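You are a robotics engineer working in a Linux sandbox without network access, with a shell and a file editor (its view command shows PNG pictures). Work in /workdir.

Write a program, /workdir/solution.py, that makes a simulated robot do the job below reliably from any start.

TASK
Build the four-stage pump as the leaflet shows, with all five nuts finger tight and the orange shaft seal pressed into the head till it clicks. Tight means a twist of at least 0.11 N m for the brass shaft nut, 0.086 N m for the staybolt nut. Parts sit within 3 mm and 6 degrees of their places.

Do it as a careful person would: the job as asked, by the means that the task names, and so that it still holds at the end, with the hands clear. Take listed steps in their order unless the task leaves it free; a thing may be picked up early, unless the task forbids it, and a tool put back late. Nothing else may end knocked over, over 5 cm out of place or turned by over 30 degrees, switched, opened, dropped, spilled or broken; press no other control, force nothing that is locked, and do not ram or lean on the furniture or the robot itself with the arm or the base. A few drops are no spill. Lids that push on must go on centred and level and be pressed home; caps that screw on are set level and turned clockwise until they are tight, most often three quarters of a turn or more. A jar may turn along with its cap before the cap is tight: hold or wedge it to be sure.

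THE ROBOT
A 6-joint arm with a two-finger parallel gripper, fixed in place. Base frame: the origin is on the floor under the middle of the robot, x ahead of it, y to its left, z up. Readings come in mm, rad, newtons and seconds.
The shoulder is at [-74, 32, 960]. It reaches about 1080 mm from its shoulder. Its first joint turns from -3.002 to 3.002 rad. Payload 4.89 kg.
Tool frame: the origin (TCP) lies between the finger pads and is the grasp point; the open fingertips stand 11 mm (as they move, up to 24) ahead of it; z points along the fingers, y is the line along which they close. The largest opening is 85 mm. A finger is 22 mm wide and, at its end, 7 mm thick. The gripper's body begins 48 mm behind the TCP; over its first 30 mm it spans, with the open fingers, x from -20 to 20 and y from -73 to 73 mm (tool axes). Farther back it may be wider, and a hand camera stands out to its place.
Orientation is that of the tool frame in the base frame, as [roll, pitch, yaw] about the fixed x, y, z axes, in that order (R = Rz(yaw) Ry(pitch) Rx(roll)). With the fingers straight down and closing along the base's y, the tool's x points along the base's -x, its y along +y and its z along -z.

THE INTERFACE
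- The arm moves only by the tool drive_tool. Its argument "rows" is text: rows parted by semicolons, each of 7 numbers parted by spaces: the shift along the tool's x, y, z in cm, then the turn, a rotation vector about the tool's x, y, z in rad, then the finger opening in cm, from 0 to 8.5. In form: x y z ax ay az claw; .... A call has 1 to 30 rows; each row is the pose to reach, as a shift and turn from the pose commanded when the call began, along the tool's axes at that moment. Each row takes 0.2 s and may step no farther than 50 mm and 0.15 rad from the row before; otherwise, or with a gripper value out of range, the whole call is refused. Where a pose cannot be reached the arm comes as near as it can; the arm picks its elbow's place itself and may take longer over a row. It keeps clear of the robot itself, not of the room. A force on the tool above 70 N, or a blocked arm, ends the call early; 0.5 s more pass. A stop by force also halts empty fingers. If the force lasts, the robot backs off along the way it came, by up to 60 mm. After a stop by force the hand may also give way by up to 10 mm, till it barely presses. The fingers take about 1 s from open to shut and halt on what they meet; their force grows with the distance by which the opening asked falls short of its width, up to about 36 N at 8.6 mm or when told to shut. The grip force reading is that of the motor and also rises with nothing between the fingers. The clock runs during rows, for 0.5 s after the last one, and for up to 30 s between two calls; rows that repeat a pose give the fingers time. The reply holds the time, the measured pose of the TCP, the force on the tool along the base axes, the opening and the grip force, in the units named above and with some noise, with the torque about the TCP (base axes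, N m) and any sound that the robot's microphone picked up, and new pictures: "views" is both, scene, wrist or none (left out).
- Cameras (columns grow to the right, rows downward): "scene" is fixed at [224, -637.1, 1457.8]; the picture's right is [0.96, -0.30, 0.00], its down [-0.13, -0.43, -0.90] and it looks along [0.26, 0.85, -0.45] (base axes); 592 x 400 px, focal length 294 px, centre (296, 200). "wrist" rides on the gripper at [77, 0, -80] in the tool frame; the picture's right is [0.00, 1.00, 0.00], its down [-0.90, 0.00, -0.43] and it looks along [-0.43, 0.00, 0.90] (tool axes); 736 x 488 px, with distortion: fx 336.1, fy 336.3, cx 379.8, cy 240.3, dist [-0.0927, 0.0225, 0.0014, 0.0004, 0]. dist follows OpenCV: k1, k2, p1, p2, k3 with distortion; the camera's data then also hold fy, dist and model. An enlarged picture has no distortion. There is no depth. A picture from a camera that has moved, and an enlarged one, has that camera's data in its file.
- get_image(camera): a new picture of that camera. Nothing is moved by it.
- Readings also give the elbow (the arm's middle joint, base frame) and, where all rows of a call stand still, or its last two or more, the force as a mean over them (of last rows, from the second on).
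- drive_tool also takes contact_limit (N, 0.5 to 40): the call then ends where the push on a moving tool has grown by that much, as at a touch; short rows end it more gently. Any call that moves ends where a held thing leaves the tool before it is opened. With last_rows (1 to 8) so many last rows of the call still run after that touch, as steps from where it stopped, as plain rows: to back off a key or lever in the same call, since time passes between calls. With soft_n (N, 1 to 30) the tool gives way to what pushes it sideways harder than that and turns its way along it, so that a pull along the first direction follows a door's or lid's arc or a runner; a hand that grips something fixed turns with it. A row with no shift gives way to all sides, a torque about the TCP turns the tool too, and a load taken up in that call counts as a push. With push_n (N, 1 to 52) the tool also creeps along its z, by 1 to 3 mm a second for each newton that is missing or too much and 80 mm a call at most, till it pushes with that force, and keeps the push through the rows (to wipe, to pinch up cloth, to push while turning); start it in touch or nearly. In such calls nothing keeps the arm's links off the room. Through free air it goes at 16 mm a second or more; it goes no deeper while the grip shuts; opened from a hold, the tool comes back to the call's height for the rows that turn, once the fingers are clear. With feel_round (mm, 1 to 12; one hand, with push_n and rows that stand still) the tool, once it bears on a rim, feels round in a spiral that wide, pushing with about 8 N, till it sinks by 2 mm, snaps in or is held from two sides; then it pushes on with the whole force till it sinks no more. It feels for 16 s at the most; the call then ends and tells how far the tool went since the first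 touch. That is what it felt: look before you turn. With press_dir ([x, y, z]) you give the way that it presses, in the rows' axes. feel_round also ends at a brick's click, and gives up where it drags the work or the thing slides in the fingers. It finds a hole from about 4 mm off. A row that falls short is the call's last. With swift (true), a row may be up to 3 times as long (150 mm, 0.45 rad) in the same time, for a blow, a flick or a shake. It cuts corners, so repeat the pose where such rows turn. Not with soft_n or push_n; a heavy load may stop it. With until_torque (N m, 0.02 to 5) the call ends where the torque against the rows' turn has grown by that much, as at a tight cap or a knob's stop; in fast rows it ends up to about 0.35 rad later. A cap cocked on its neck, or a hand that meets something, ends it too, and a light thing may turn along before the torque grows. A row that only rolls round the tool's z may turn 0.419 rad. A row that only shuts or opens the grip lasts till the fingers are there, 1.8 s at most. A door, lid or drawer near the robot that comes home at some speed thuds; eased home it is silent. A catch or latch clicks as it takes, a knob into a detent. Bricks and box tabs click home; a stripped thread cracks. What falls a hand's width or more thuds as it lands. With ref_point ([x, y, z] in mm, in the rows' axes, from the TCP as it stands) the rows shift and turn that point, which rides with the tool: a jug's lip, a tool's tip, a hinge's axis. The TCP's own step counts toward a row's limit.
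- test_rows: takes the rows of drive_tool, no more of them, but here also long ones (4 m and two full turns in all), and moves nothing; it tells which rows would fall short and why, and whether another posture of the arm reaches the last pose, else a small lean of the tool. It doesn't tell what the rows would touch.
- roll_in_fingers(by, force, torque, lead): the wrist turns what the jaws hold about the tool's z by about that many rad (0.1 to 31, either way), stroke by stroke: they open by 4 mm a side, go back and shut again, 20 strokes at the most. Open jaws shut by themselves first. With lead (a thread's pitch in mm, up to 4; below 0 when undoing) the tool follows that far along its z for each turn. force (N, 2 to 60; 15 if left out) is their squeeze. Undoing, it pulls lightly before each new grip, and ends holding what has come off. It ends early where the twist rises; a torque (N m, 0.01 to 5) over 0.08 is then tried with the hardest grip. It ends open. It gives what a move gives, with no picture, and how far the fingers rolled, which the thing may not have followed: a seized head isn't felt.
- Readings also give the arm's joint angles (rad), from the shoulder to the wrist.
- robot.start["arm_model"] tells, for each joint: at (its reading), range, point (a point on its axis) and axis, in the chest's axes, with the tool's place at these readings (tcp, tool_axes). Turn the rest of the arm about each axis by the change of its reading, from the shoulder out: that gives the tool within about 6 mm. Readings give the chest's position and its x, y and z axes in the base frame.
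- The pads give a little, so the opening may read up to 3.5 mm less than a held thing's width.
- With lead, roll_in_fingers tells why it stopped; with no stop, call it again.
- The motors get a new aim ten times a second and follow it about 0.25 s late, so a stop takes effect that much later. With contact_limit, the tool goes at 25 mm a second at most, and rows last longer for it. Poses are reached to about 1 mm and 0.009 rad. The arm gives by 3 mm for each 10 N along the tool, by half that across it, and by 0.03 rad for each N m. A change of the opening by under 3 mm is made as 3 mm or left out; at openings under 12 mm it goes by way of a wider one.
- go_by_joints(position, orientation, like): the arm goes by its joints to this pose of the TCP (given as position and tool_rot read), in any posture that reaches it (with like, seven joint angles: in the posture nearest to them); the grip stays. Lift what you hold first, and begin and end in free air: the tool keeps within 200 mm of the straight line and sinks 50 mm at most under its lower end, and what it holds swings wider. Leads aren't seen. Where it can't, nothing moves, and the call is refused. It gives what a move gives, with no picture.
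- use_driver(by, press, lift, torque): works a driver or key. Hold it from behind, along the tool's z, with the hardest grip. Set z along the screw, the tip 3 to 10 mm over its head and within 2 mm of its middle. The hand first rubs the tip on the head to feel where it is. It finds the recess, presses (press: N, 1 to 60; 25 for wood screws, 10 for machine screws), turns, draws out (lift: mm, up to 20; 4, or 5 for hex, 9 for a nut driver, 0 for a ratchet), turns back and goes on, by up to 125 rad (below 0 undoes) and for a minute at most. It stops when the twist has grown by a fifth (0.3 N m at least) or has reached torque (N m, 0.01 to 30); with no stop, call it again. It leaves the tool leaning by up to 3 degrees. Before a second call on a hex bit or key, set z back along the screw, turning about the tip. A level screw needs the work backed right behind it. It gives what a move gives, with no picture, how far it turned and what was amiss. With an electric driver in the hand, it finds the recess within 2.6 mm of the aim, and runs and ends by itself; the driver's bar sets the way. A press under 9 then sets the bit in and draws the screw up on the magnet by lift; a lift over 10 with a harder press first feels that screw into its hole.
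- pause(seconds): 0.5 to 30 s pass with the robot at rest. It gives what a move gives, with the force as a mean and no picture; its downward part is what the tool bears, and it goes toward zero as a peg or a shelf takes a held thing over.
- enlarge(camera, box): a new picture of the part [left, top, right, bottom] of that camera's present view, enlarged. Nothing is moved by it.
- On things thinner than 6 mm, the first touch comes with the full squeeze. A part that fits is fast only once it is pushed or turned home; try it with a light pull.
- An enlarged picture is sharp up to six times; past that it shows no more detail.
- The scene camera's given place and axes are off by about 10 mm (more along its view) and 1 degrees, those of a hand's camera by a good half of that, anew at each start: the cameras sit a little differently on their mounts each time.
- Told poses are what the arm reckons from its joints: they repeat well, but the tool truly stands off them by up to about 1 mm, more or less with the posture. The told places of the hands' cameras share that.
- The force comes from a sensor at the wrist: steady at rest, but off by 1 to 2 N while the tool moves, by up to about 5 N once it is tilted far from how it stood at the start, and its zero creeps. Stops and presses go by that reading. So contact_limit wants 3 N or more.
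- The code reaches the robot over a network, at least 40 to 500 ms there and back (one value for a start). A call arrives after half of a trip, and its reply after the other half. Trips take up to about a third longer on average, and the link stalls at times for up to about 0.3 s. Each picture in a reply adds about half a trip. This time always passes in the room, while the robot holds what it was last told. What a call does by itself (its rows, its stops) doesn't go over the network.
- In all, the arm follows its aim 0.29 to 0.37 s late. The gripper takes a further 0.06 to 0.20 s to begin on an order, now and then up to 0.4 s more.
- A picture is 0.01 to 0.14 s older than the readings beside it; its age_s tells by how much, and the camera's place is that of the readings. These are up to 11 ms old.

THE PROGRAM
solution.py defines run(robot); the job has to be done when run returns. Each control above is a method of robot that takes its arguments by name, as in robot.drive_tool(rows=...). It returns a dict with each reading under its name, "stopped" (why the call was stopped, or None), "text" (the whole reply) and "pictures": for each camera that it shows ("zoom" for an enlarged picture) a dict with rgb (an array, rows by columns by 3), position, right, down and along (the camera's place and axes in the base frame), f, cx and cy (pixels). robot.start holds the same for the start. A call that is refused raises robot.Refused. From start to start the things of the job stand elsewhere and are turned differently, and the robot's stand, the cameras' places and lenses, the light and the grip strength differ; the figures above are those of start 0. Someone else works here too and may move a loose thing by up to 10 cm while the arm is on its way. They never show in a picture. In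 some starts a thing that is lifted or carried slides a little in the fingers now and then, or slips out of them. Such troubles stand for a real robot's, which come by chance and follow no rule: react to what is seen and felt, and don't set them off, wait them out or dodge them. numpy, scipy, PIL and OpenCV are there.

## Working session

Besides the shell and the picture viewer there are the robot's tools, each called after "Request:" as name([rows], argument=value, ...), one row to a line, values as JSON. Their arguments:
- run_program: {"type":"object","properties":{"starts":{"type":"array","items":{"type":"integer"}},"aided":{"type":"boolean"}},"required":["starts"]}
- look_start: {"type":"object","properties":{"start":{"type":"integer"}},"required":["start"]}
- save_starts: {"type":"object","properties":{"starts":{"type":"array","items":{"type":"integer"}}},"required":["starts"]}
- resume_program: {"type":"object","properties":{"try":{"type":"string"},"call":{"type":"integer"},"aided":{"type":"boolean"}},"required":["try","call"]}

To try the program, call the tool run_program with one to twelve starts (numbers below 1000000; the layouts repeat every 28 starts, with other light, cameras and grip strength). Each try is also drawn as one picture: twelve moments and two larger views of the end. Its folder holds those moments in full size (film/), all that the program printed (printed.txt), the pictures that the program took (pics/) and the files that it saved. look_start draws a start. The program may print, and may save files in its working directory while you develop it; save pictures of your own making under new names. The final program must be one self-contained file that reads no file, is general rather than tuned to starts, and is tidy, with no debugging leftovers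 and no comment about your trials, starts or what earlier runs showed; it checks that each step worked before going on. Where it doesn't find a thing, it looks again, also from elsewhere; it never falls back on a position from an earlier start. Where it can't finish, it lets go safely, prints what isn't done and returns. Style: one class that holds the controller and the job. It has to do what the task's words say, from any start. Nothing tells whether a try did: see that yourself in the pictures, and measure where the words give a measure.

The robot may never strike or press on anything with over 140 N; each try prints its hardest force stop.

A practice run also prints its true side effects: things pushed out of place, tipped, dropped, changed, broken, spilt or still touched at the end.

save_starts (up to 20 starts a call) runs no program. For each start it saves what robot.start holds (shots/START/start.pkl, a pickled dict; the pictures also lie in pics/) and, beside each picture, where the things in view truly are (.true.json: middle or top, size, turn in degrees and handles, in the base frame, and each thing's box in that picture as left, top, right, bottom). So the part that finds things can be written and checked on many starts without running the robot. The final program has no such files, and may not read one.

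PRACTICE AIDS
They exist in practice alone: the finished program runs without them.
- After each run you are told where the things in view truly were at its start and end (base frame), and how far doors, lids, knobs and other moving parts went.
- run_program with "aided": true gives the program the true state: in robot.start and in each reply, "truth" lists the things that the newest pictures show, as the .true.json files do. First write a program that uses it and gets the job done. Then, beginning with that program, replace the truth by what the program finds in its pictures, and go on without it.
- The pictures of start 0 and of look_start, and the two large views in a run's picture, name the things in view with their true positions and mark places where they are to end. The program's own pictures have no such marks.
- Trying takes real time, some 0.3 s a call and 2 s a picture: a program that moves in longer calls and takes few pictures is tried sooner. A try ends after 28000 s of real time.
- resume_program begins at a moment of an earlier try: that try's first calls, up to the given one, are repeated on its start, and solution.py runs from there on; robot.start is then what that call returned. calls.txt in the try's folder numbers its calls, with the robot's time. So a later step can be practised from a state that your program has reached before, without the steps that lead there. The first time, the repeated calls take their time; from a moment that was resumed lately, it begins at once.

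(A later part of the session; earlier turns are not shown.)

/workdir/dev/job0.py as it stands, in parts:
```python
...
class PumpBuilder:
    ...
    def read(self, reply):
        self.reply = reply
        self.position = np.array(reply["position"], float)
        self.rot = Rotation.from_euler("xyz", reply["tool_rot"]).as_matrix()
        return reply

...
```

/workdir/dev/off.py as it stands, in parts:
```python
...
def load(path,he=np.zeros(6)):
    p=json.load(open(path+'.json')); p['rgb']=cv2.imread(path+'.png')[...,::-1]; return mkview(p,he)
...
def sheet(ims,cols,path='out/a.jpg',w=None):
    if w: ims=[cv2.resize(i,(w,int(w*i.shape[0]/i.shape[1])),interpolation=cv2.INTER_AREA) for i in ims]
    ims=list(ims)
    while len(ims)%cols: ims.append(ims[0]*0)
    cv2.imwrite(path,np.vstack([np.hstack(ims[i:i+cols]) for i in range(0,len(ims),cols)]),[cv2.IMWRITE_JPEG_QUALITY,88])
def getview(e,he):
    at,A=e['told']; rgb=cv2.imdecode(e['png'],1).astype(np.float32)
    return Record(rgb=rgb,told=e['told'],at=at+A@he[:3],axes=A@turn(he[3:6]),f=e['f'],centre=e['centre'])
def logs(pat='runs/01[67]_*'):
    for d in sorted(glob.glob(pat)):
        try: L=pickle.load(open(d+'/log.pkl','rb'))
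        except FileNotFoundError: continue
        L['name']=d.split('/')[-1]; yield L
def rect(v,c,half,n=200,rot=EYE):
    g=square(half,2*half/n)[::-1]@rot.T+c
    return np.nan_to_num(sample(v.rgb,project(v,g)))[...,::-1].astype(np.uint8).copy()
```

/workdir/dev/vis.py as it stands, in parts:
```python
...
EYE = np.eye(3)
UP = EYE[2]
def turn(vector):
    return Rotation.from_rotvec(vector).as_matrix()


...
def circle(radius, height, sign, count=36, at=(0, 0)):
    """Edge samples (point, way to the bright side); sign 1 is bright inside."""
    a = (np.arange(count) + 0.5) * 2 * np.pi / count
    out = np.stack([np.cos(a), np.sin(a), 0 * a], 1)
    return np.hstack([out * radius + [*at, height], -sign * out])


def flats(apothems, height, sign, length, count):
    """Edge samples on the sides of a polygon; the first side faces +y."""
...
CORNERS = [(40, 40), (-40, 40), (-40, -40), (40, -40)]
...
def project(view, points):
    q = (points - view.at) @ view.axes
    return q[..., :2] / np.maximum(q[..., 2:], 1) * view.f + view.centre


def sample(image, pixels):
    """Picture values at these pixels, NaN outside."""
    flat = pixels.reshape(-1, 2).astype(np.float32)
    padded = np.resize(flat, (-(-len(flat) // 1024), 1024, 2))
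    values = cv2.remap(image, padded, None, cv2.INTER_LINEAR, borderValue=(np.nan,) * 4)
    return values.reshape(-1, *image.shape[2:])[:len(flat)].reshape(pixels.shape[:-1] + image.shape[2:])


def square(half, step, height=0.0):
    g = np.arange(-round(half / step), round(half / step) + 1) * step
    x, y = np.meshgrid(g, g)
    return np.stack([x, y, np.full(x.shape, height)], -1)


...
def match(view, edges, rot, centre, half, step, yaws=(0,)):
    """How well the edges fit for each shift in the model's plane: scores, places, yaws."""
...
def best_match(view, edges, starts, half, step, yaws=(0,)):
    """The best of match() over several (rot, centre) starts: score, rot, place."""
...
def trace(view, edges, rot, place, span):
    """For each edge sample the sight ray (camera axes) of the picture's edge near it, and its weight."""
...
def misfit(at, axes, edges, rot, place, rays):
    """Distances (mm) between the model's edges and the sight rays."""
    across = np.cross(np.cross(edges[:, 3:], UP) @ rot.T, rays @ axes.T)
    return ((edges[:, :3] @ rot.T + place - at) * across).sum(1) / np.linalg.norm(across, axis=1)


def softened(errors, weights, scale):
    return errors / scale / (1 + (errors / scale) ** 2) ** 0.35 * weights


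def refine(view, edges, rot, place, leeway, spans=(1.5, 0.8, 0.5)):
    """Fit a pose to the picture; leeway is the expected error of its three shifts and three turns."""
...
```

View /workdir/out/a.jpg

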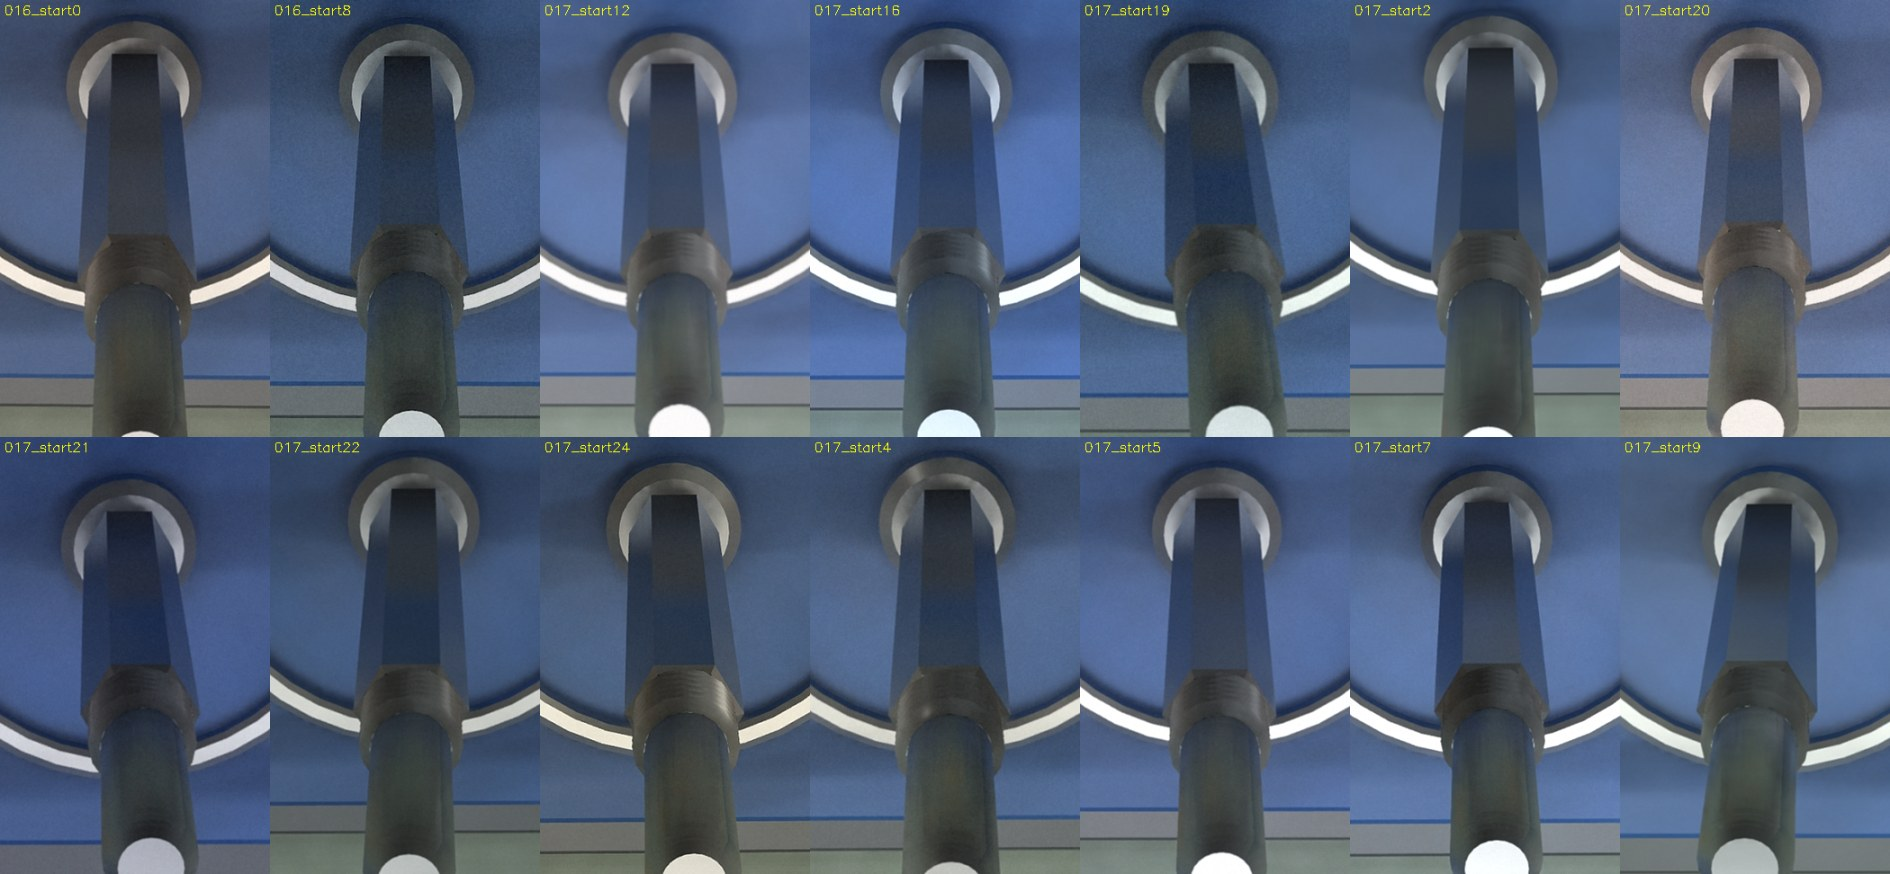

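View /workdir/out/b.jpg

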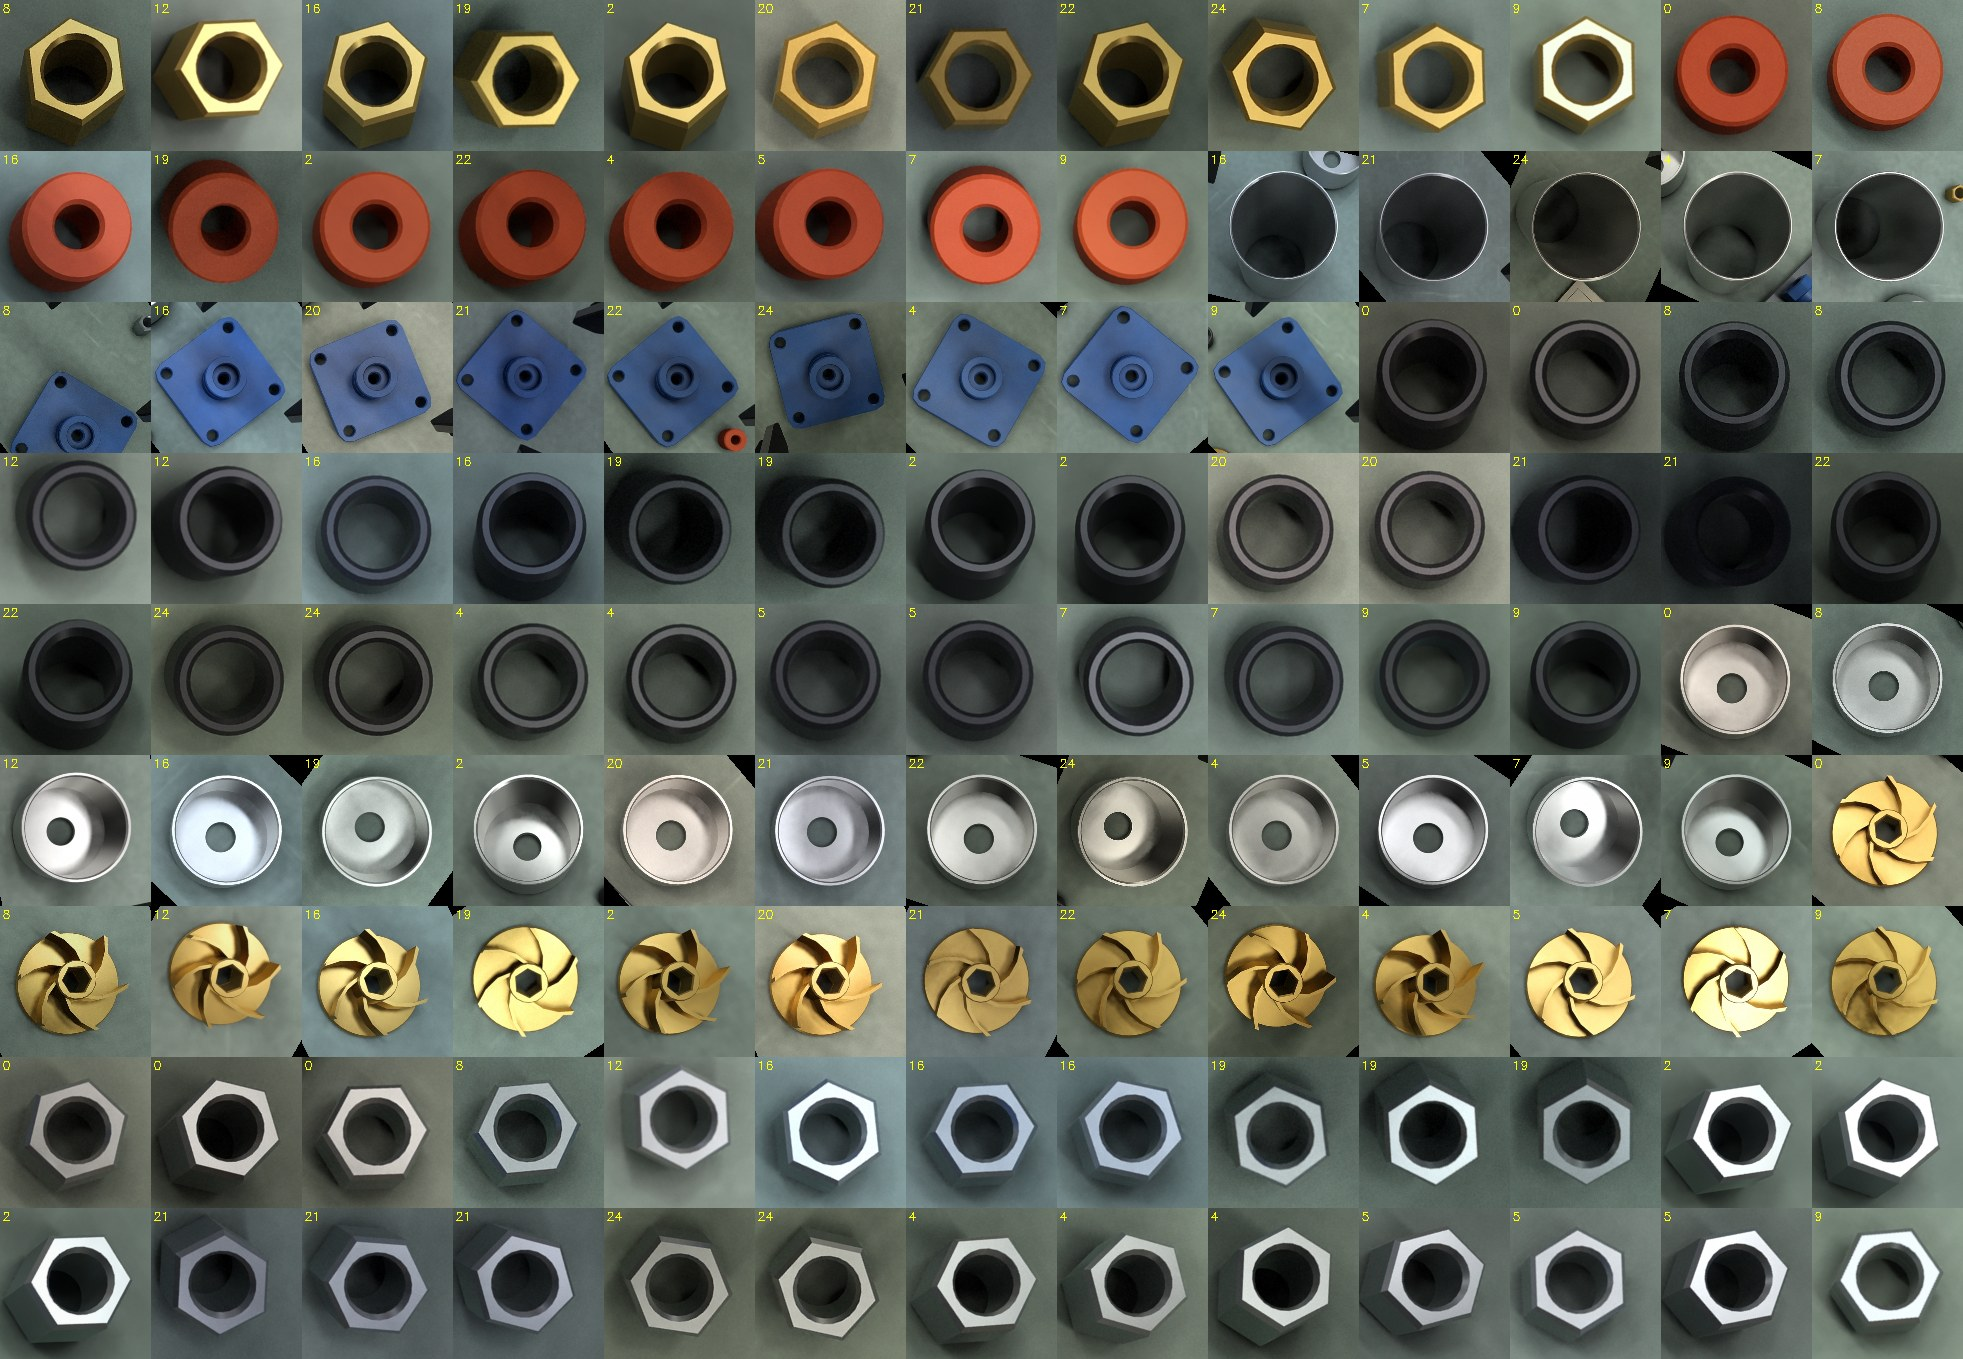

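```bash
cd /workdir && cat > dev/t3.py <<'E'
from off import *
CORN=[(40, 40), (-40, 40), (-40, -40), (40, -40)]
def C(r,h,s,n=36): return lambda dr,dh: circle(r+dr,h+dh,s,n)
def H(r,h,s,l,n=6): return lambda dr,dh: flats([r+dr]*6,h+dh,s,l,n)
G={'spacer sleeve':[(C,9.6,10,1),(C,8.3,10,-1)],
 'orange shaft seal':[(C,11.3,10,1),(C,5.8,10,-1)],
 'staybolt nut':[(H,7.8,10,1,7),(C,6.15,10,-1)],
 'brass shaft nut':[(H,8.8,11,1,8),(C,7.15,11,-1)],
 'stage impeller':[(H,6.8,12,-1,6),(C,10,12,1),(C,28.5,2.5,1,48)],
 'stage chamber':[(C,37.6,25,1,48),(C,36,25,-1,48),(C,12.3,4,-1)],
 'outer jacket':[(C,42.5,91,1,48),(C,41.2,91,-1,48)],
 'pump head':[(lambda r,h,s:lambda dr,dh:np.vstack([circle(r+dr,h+dh,s,12,a) for a in CORN]),6.3,11,-1),(C,19.2,25,1),(C,13,25,-1),(lambda r,h,s:lambda dr,dh:flats([r+dr]*4,h+dh,s,80,10),51.2,11,1)]}
LL=list(logs())
for name,gs in G.items():
    fs=[g[0](*g[1:]) for g in gs]; D=np.zeros((len(fs),2))
    mod=lambda D:np.vstack([f(*d) for f,d in zip(fs,D)]); idx=np.concatenate([[k]*len(f(0,0)) for k,f in enumerate(fs)])
    obs=[];n=0;X=[]
    for L in LL:
        for e in L['log']:
            if e['tag']!='close:'+name: continue
            x=e['thing']; c=np.array([*x['centre'][:2],L['pump'][2]-0.9]); R=turn(UP*np.radians(x['yaw'])); got=[]
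            for e2 in [e]+[t for t in L['log'] if t['tag'] in('tile',)]:
                at,A=e2['told']; u=project(Record(at=at,axes=A,f=e2['f'],centre=e2['centre']),circle(max(x['size'])/2+8,x['size'][2],1)[:,:3]+c)
                if e2 is not e and ((u<0).any() or (u>[736,488]).any()): continue
                v=getview(e2,L['he']); s,r,p=best_match(v,mod(D),[(R,c)],4,0.4)
                s,r,p=refine(v,mod(D),r,p,[2,2,.5,0,0,.05],(1,0.7))
                if s>0.4: got.append((v.at,v.axes,*trace(v,mod(D),r,p,0.8),n,e2 is e,L['pump'][2]-0.9))
                elif e2 is e: print('  low',L['name'],s); break
            if got: obs+=got; X.append([c[0],c[1],np.radians(x['yaw'])]); n+=1
    X=np.array(X)
    def err(x,split=False):
        m=mod(x[:D.size].reshape(-1,2)); P=x[D.size:].reshape(-1,3)
        r=[(misfit(at,ax,m,turn(UP*P[k,2]),np.r_[P[k,:2],z],rays),w) for at,ax,rays,w,k,cl,z in obs]
        if split: return r
        # per-view mean shifts weigh little, shape much
        return np.concatenate([softened(a,w,0.3) for a,w in r]+[(P-X)[:,2]*10])
    from scipy.sparse import lil_matrix
    N=len(idx); S=lil_matrix((N*len(obs)+n,D.size+3*n))
    for i,o in enumerate(obs): S[i*N:(i+1)*N,:D.size]=1; S[i*N:(i+1)*N,D.size+3*o[4]:D.size+3*o[4]+3]=1
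    for k in range(n): S[N*len(obs)+k,D.size+3*k+2]=1
    x=least_squares(err,np.r_[D.ravel(),X.ravel()],jac_sparsity=S,x_scale='jac',max_nfev=25).x; r=err(x,True)
    print(name,n,len(obs),'xy err',(x[D.size:].reshape(-1,3)-X).mean(0).round(2),(x[D.size:].reshape(-1,3)-X).std(0).round(3))
    for k,g in enumerate(gs):
        cl=[(a[idx==k],w[idx==k]) for (a,w),o in zip(r,obs) if o[5]]; fa=[w[idx==k].mean() for (a,w),o in zip(r,obs) if not o[5]]
        print('   r %.2f h %.2f  close w %.2f resid %.2f  far w %.2f'%(g[1]+x[2*k],g[2]+x[2*k+1],np.mean([w.mean() for a,w in cl]),np.mean([np.median(a[w>0.3]) for a,w in cl if (w>0.3).any()]),np.mean(fa)))
E
time python3 dev/t3.py
```

```text
spacer sleeve 28 93 xy err [0.13 0.19 0.01] [0.633 0.878 0.066]
   r 9.52 h 10.01  close w 0.93 resid -0.01  far w 0.67
   r 8.13 h 10.08  close w 0.96 resid -0.07  far w 0.83
orange shaft seal 10 19 xy err [ 0.16  0.35 -0.01] [0.523 0.684 0.035]
   r 11.20 h 10.02  close w 0.73 resid -0.03  far w 0.65
   r 5.69 h 10.20  close w 0.84 resid -0.02  far w 0.38
staybolt nut 26 80 xy err [0.25 0.23 0.  ] [0.636 0.76  0.01 ]
   r 7.85 h 9.41  close w 0.97 resid -0.06  far w 0.80
   r 6.00 h 9.57  close w 0.97 resid -0.09  far w 0.58
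brass shaft nut 11 37 xy err [-0.02  0.13 -0.01] [0.462 0.813 0.007]
   r 8.86 h 10.88  close w 0.97 resid -0.10  far w 0.84
   r 6.89 h 11.13  close w 0.97 resid -0.17  far w 0.66
stage impeller 14 34 xy err [ 0.32  0.22 -0.  ] [0.777 0.785 0.01 ]
   r 6.71 h 11.73  close w 0.97 resid -0.07  far w 0.73
   r 9.86 h 11.50  close w 0.93 resid -0.01  far w 0.75
   r 28.25 h 2.05  close w 0.78 resid -0.02  far w 0.66
stage chamber 14 31 xy err [0.18 0.48 0.  ] [0.695 0.909 0.046]
   r 37.66 h 24.25  close w 0.95 resid -0.01  far w 0.91
   r 35.84 h 24.11  close w 0.91 resid -0.00  far w 0.76
   r 11.88 h 4.07  close w 0.03 resid 0.13  far w 0.01
outer jacket 5 11 xy err [0.53 0.13 0.01] [0.636 0.48  0.089]
   r 41.90 h 91.10  close w 0.82 resid -0.05  far w 0.82
   r 40.82 h 91.28  close w 0.94 resid -0.04  far w 0.73
  low 016_start8 0.13045340324059654
pump head 8 16 xy err [ 0.26  0.32 -0.  ] [0.361 0.53  0.006]
   r 6.24 h 10.95  close w 0.69 resid -0.04  far w 0.46
   r 19.11 h 24.47  close w 0.66 resid -0.02  far w 0.59
   r 13.15 h 24.47  close w 0.85 resid -0.02  far w 0.66
   r 51.27 h 10.52  close w 0.55 resid -0.01  far w 0.51
real	0m35.308s
user	0m35.103s
sys	0m0.408s
```

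```bash
cd /workdir && cat > dev/t4.py <<'E'
from off import *
LL=list(logs())
rim=np.vstack([circle(37.66,24.3,1,48),circle(35.84,24.3,-1,48)])
T=np.zeros((9,9))
for L in LL:
    for e in L['log']:
        if e['tag']=='close:stage chamber':
            x=e['thing']; c=np.array([*x['centre'][:2],L['pump'][2]-0.9]); v=getview(e,L['he'])
            s,r,p=best_match(v,rim,[(EYE,c)],4,0.4); s,r,p=refine(v,rim,r,p,[2,2,.3,0,0,0],(1,0.7))
            T+=[[trace(v,circle(rr,h,-1),r,p,0.6)[1].mean() for rr in np.arange(9.5,14,.5)] for h in np.arange(0,9.)]
print((T/14).round(2))
# pump dims
def mod(d): return np.vstack([circle(38.2+d[0],46.9+d[2],1,48),circle(35.4+d[1],46.9+d[2],-1,48)]+[circle(4+d[3],153.9+d[4],1,16,np.array(at)*(1+d[5]/40)) for at in CORNERS]+[circle(3+d[6],171.5+d[7],1,16),flats([75+d[8],80+d[9]]*2,8.9+d[10],-1,130,14)])
out=[]
for L in LL:
    obs=[]
    for e in L['log']:
        if e['tag']=='cal':
            v=getview(e,L['he']); R=turn(UP*(L['yaw']-np.pi/2)); s,r,p=refine(v,mod(np.zeros(11)),R,L['pump']-0.9*UP,[1,1,1,.005,.005,.005],(1.5,1))
            obs.append((e['told'],*trace(v,mod(np.zeros(11)),r,p,1)))
    def err(x):
        m=mod(x[9:]); return np.concatenate([softened(misfit(at+A@x[:3],A@turn(x[3:6]),m,turn(UP*(x[8]-np.pi/2)),np.r_[x[6:8],740],rays),w,0.3) for (at,A),rays,w in obs])
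    x=least_squares(err,np.r_[L['he'],L['pump'][:2],L['yaw'],np.zeros(11)],x_scale='jac').x; out.append(x[9:])
out=np.array(out); print(out.mean(0).round(2)); print(out.std(0).round(2))
E
time python3 dev/t4.py
```

```text
[[0.02 0.11 0.32 0.5  0.5  0.37 0.23 0.09 0.02]
 [0.01 0.04 0.34 0.68 0.57 0.36 0.09 0.02 0.02]
 [0.   0.06 0.26 0.79 0.81 0.17 0.02 0.02 0.02]
 [0.06 0.14 0.14 0.88 0.84 0.02 0.02 0.03 0.02]
 [0.1  0.14 0.35 0.69 0.59 0.22 0.02 0.03 0.02]
 [0.13 0.21 0.4  0.45 0.43 0.31 0.08 0.03 0.02]
 [0.19 0.28 0.35 0.28 0.32 0.31 0.17 0.06 0.03]
 [0.21 0.29 0.25 0.21 0.22 0.28 0.22 0.09 0.05]
 [0.25 0.26 0.19 0.17 0.18 0.23 0.22 0.14 0.08]]
[-0.14 -0.17  0.73 -0.29 -0.4  -0.3   0.17 -0.88 -0.47 -0.45  1.06]
[1.23 1.16 3.33 0.12 0.33 1.29 0.1  0.76 2.44 2.58 4.56]
real	0m22.040s
user	0m26.700s
sys	0m0.396s
```

```bash
cd /workdir && sed -i 's/for (at,A),rays,w in obs\])$/for (at,A),rays,w in obs]+[x[14:15]*1000])/' dev/t4.py && python3 dev/t4.py | tail -2
```

```text
[ 0.15  0.09 -0.03 -0.26 -0.38 -0.    0.19 -0.73  0.09  0.14  0.03]
[0.07 0.08 0.19 0.04 0.29 0.   0.03 0.3  0.11 0.12 0.27]
```

```bash
cd /workdir && python3 - <<'E'
import re
s=open('dev/vis.py').read()
a=s.index('RING = '); b=s.index('PUMP = ')
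s=s[:a]+'''RING = np.vstack([circle(38.35, 46.9, 1, 48), circle(35.5, 46.9, -1, 48)])
TIPS = np.vstack([circle(3.75, 153.5, 1, 16, at) for at in CORNERS] + [circle(3.2, 170.8, 1, 16)])
PLATE = flats([75.1, 80.1] * 2, 8.9, -1, 130, 14)
'''+s[b:]
open('dev/vis.py','w').write(s)
E
cat > dev/t5.py <<'E'
from off import *
def chroma(rgb):
    l=np.log(rgb+8); return np.stack([l[...,0]-l[...,2],l[...,1]-(l[...,0]+l[...,2])/2],-1)
ims=[]
for L in logs():
    p=L['pump']-0.9*UP
    g=square(700,4)+p; acc=np.zeros(g.shape[:2]); 
    ws=[e for e in L['log'] if e['tag']=='wide']
    v=getview(ws[0],L['he'])
    ring=np.vstack([circle(r,0,1,60)[:,:3] for r in (125,140,155,170)])+p
    ref=np.nanmedian(sample(v.rgb,project(v,ring)),0); print(L['name'],ref,chroma(ref).round(3))
    for e in ws:
        v=getview(e,L['he']); rgb=cv2.GaussianBlur(v.rgb,(0,0),1.5)
        c=chroma(rgb)-chroma(ref); m=(np.abs(c[...,0])<0.12)&(np.abs(c[...,1])<0.045)&(rgb.mean(-1)>0.25*ref.mean())
        acc+=np.nan_to_num(sample(m.astype(np.float32),project(v,g)))
    v=getview(ws[0],L['he']); i=np.nan_to_num(sample(v.rgb,project(v,g)))[...,::-1].astype(np.uint8)
    i=i.copy(); i[...,2]=np.where(acc>0.5,i[...,2],np.minimum(255,i[...,2].astype(int)+110)); i[...,1]=np.where(acc>0.5,np.maximum(i[...,1],90),i[...,1])
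    cv2.circle(i,(int((60-p[0])/4+175),int((0-p[1])/4+175)),5,(0,255,255),-1)
    ims.append(i[::-1])
sheet(ims,5,'out/a.jpg')
E
python3 dev/t5.py
```

```text
016_start0 [129.24707  133.98926  118.461914] [0.082 0.075]
016_start8 [104.06055 118.92041 110.04834] [-0.052  0.098]
017_start12 [157.3125  169.71826 159.50586] [-0.013  0.066]
017_start16 [138.37305 162.71191 164.21387] [-0.163  0.073]
017_start19 [122.456055 141.32129  131.81055 ] [-0.069  0.1  ]
017_start2 [134.25195 151.17969 140.51953] [-0.043  0.091]
017_start20 [172.1377  175.60938 158.72217] [0.077 0.058]
017_start21 [114.42969  126.95703  125.473145] [-0.086  0.054]
017_start22 [110.12207 122.83887 110.62207] [-0.004  0.1  ]
017_start24 [122.177246 130.98438  112.25049 ] [0.079 0.105]
017_start4 [123.32422 134.42969 121.13037] [0.017 0.09 ]
017_start5 [121.15918 133.81348 126.59375] [-0.041  0.073]
017_start7 [134.79102 149.79297 140.68945] [-0.04  0.08]
017_start9 [127.63281 143.36426 129.48584] [-0.014  0.103]
```

View /workdir/out/a.jpg

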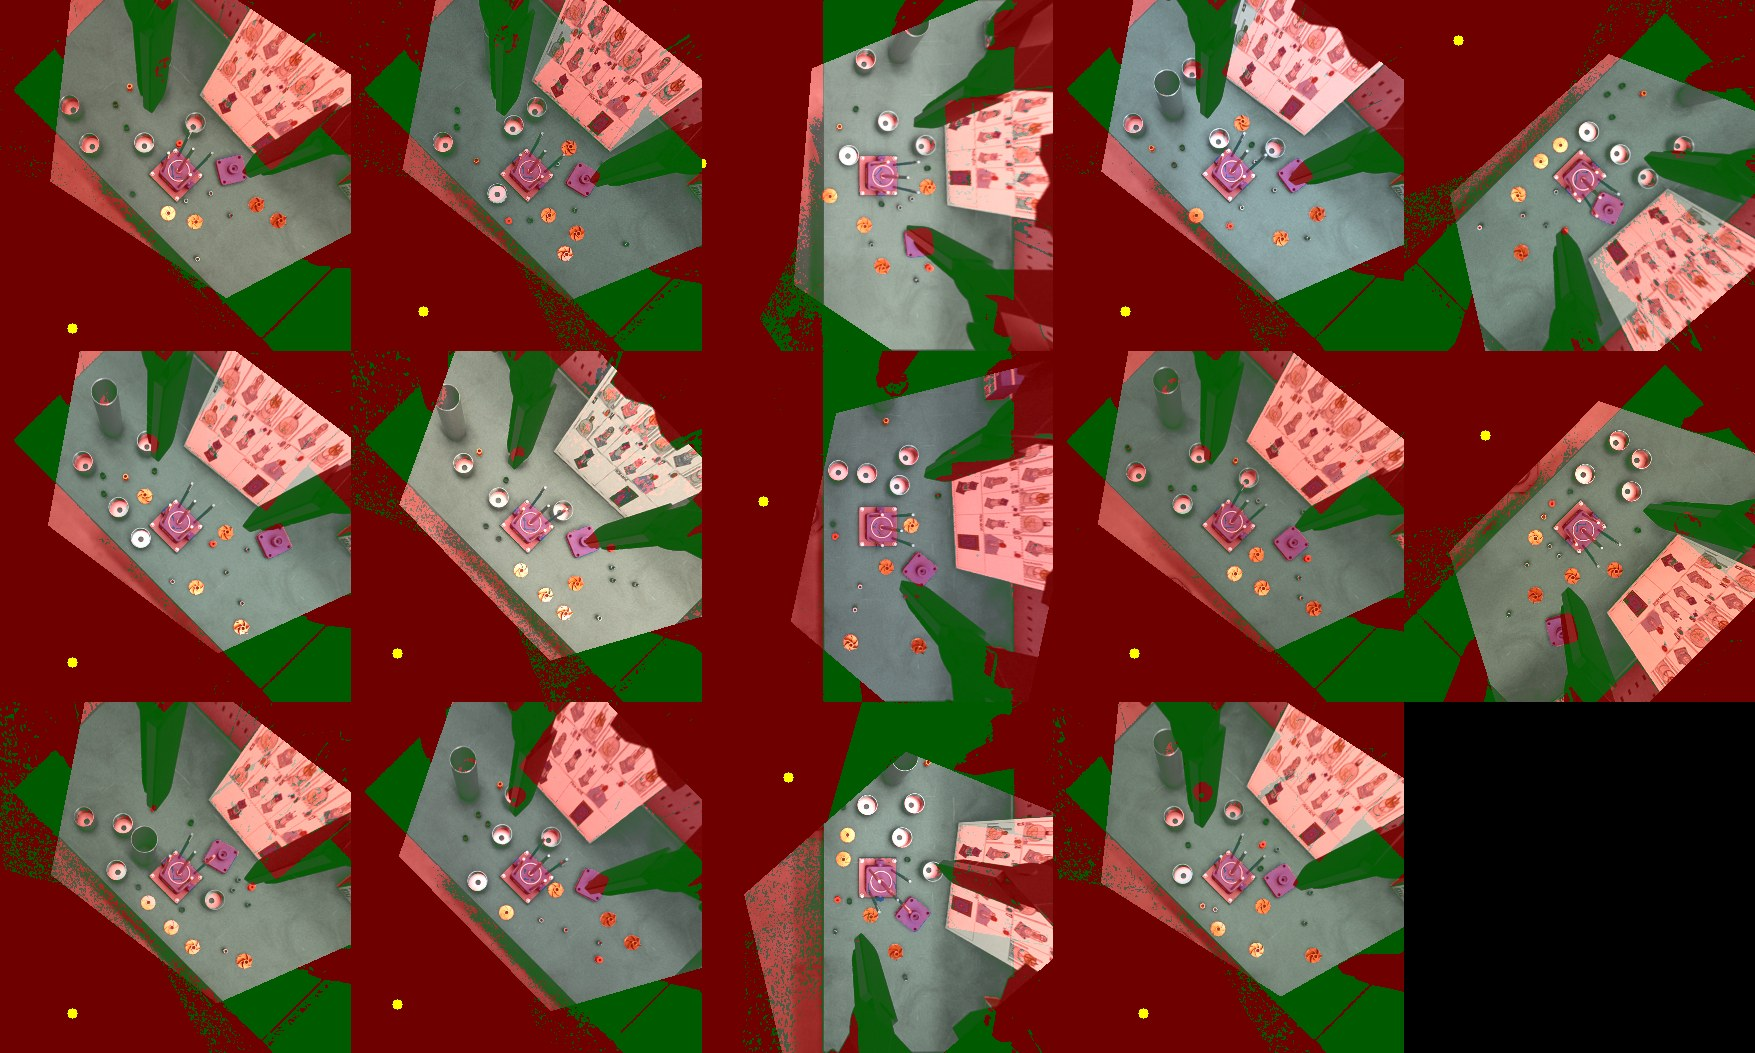

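```bash
cd /workdir && cat > dev/mod.py <<'E'
from off import *
KINDS={
 'sleeve':Record(edges=np.vstack([circle(9.5,10,1),circle(8.15,10,-1)]),radius=10.5,height=10,period=0,step=0.45,truth='spacer sleeve'),
 'seal':Record(edges=np.vstack([circle(11.2,10,1),circle(5.7,10,-1)]),radius=12,height=10,period=0,step=0.5,truth='orange shaft seal'),
 'nut':Record(edges=np.vstack([flats([7.85]*6,9.6,1,7,6),circle(6.05,9.6,-1)]),radius=10,height=10,period=np.pi/3,step=0.5,truth='staybolt nut'),
 'brass':Record(edges=np.vstack([flats([8.85]*6,11,1,8,6),circle(7.0,11,-1)]),radius=11,height=11,period=np.pi/3,step=0.5,truth='brass shaft nut'),
 'impeller':Record(edges=np.vstack([flats([6.75]*6,11.7,-1,6,6),circle(9.85,11.7,1),circle(28.25,2.2,1,48)]),radius=29,height=12,period=np.pi/3,step=0.6,truth='stage impeller'),
 'chamber':Record(edges=np.vstack([circle(37.65,24.4,1,48),circle(35.85,24.4,-1,48),circle(11.25,3,-1)]),radius=38,height=25,period=0,step=0.7,truth='stage chamber'),
 'jacket':Record(edges=np.vstack([circle(41.9,91.1,1,48),circle(40.8,91.1,-1,48)]),radius=43,height=91,period=0,step=0.6,truth='outer jacket'),
 'head':Record(edges=np.vstack([circle(6.25,10.8,-1,12,a) for a in CORNERS]+[flats([51.25]*4,10.8,1,80,10),circle(19.1,24.5,1),circle(13.15,24.5,-1)]),radius=70,height=25,period=np.pi/2,step=0.7,truth='pump head'),
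}
E
cat > dev/t6.py <<'E'
from mod import *
from multiprocessing import Pool
cv2.setNumThreads(1)
def job(d):
    L=pickle.load(open(d+'/log.pkl','rb')); out=[]; z=L['pump'][2]-0.9
    for n,e in enumerate(L['log']):
        if e['tag']!='tile': continue
        v=getview(e,L['he']); ray=v.axes@np.r_[(np.array([368,244])-v.centre)/v.f,1]; c=v.at+ray*(z-v.at[2])/ray[2]
        for k,K in KINDS.items():
            yaws=np.arange(0,K.period,{'head':0.03}.get(k,0.175)) if K.period else (0,)
            if k=='head':
                sc,pl,an=match(v,K.edges[-72:],EYE,c,170,K.step)
            elif k=='impeller': sc,pl,an=match(v,np.vstack([circle(7.1,11.7,-1),K.edges[36:]]),EYE,c,170,K.step)
            else: sc,pl,an=match(v,K.edges,EYE,c,170,K.step,yaws)
            for _ in range(4):
                i=np.unravel_index(sc.argmax(),sc.shape); s0=sc[i]
                if s0<0.25: break
                p=pl[i]; w=int(K.radius/K.step); sc[max(0,i[0]-w):i[0]+w,max(0,i[1]-w):i[1]+w]=0
                s1,r,p=best_match(v,K.edges,[(EYE,p)],2,K.step,yaws)
                s2,r,p=refine(v,K.edges,r,p,[1,1,1,0,0,.05*bool(K.period)],(1,0.7))
                near=min(L['things'].values(),key=lambda t:np.linalg.norm(np.array(t['centre'][:2])-p[:2])); dd=np.linalg.norm(np.array(near['centre'][:2])-p[:2])
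                top=np.nanmedian(sample(v.rgb,project(v,(K.edges[:,:3]+0.6*K.edges[:,3:])@r.T+p)),0)
                sur=np.nanmedian(sample(v.rgb,project(v,circle(K.radius+14,0,1)[:,:3]+p)),0)
                out.append(dict(run=d,n=n,k=k,s0=s0,s1=s1,s2=s2,p=p,true=dd<4 and near['name']==K.truth,near=near['name'],dd=dd,top=top,sur=sur,key=(near['name'],tuple(near['centre'])),dp=np.linalg.norm(p[:2]-L['pump'][:2]),im=rect(v,p+K.height*UP,K.radius*1.6,100)))
    return out
if __name__=='__main__':
    with Pool(2) as P: R=sum(P.map(job,sorted(glob.glob('runs/01[67]_*'))),[])
    pickle.dump(R,open('out/det.pkl','wb'))
E
time python3 dev/t6.py 2>&1 | grep -v -i warn | tail -3
cat > dev/t7.py <<'E'
from mod import *
R=pickle.load(open('out/det.pkl','rb')); ims=[]
LL={('runs/'+L['name']):L['things'] for L in logs()}
for k,K in KINDS.items():
    best={}
    for r in R:
        if r['k']==k and r['true']: 
            q=(r['run'],r['key']); best[q]=max(best.get(q,(0,0)),(r['s2'],r['s1']))
    al=[(d,t) for d,T in LL.items() for t in T if t[0]==K.truth]
    b=np.array([best.get(q,(0,0)) for q in al])
    F=sorted([r for r in R if r['k']==k and not r['true'] and r['dp']>100],key=lambda r:-r['s2'])
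    T=[r for r in R if r['k']==k and r['true']]
    f=np.array([np.log(r['top']+8)-np.log(r['sur']+8) for r in T]); ft=np.stack([f.mean(1),f[:,0]-f[:,2],f[:,0]-f[:,1]],1)
    print(k,len(al),'best s2',np.sort(b[:,0])[:8].round(2),'s1',np.sort(b[:,1])[:8].round(2),'\n   false',[round(float(r['s2']),2) for r in F[:12]],'\n   lum,r-b,r-g',np.nanmin(ft,0).round(2),np.nanmax(ft,0).round(2))
    row=F[:9]+sorted(T,key=lambda r:r['s2'])[:9]
    for r in row:
        i=r['im'][:100,:100].copy(); cv2.putText(i,'%.2f %.2f'%(r['s1'],r['s2']),(2,12),0,0.4,(0,255,0) if r['true'] else (0,0,255),1); ims.append(i)
    ims+=[np.zeros((100,100,3),np.uint8)]*(18-len(row))
sheet(ims,18)
E
python3 dev/t7.py
```

```text
sleeve 41 best s2 [0.   0.   0.44 0.49 0.54 0.62 0.62 0.64] s1 [0.   0.   0.33 0.43 0.45 0.49 0.52 0.58] 
   false [0.46, 0.46, 0.42, 0.41, 0.4, 0.4, 0.4, 0.4, 0.4, 0.4, 0.4, 0.4] 
   lum,r-b,r-g [-0.82 -0.08  0.04] [-0.02  0.    0.1 ]
seal 14 best s2 [0.2  0.38 0.42 0.42 0.42 0.42 0.44 0.45] s1 [0.64 0.66 0.69 0.71 0.72 0.73 0.77 0.78] 
   false [0.64, 0.64, 0.64, 0.62, 0.61, 0.61, 0.61, 0.61, 0.61, 0.61, 0.61, 0.61] 
   lum,r-b,r-g [-0.29  1.    0.73] [-0.14  1.2   0.88]
nut 37 best s2 [0.43 0.44 0.48 0.5  0.51 0.65 0.67 0.7 ] s1 [0.5  0.5  0.65 0.69 0.83 0.93 0.94 0.94] 
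   false [0.97, 0.91, 0.89, 0.89, 0.89, 0.88, 0.88, 0.85, 0.85, 0.81, 0.8, 0.79] 
   lum,r-b,r-g [-0.21 -0.05  0.04] [0.65 0.15 0.14]
brass 14 best s2 [0.75 0.76 0.79 0.8  0.81 0.85 0.86 0.86] s1 [0.92 0.93 0.94 0.95 0.96 0.96 0.97 0.98] 
   false [0.7, 0.7, 0.68, 0.68, 0.67, 0.66, 0.66, 0.65, 0.65, 0.64, 0.64, 0.64] 
   lum,r-b,r-g [-0.06  0.16  0.07] [0.58 0.72 0.26]
impeller 56 best s2 [0.   0.42 0.43 0.43 0.53 0.55 0.56 0.6 ] s1 [0.   0.53 0.61 0.67 0.69 0.7  0.72 0.76] 
   false [0.38, 0.38, 0.37, 0.37, 0.37, 0.37, 0.36, 0.36, 0.36, 0.36, 0.36, 0.35] 
   lum,r-b,r-g [-0.32  0.02  0.02] [0.55 0.81 0.3 ]
chamber 56 best s2 [0.64 0.69 0.7  0.72 0.72 0.72 0.73 0.74] s1 [0.7  0.71 0.72 0.72 0.74 0.74 0.76 0.76] 
   false [0.28, 0.27, 0.26, 0.25, 0.24, 0.23, 0.23, 0.23, 0.22, 0.22, 0.21, 0.21] 
   lum,r-b,r-g [ 0.36 -0.07  0.01] [1.41 0.17 0.15]
jacket 14 best s2 [0.   0.   0.   0.24 0.27 0.34 0.4  0.45] s1 [0.   0.   0.   0.29 0.31 0.31 0.42 0.45] 
   false [] 
   lum,r-b,r-g [ 0.36 -0.02  0.06] [0.89 0.12 0.12]
head 14 best s2 [0.31 0.33 0.37 0.41 0.42 0.46 0.5  0.53] s1 [0.48 0.51 0.53 0.66 0.68 0.69 0.72 0.74] 
   false [0.19, 0.16, 0.16, 0.16, 0.16, 0.16, 0.15, 0.15, 0.15, 0.15, 0.15, 0.15] 
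   lum,r-b,r-g [-0.41 -0.83 -0.32] [-0.16 -0.58 -0.18]
real	5m32.081s
user	9m35.496s
sys	0m11.036s
```

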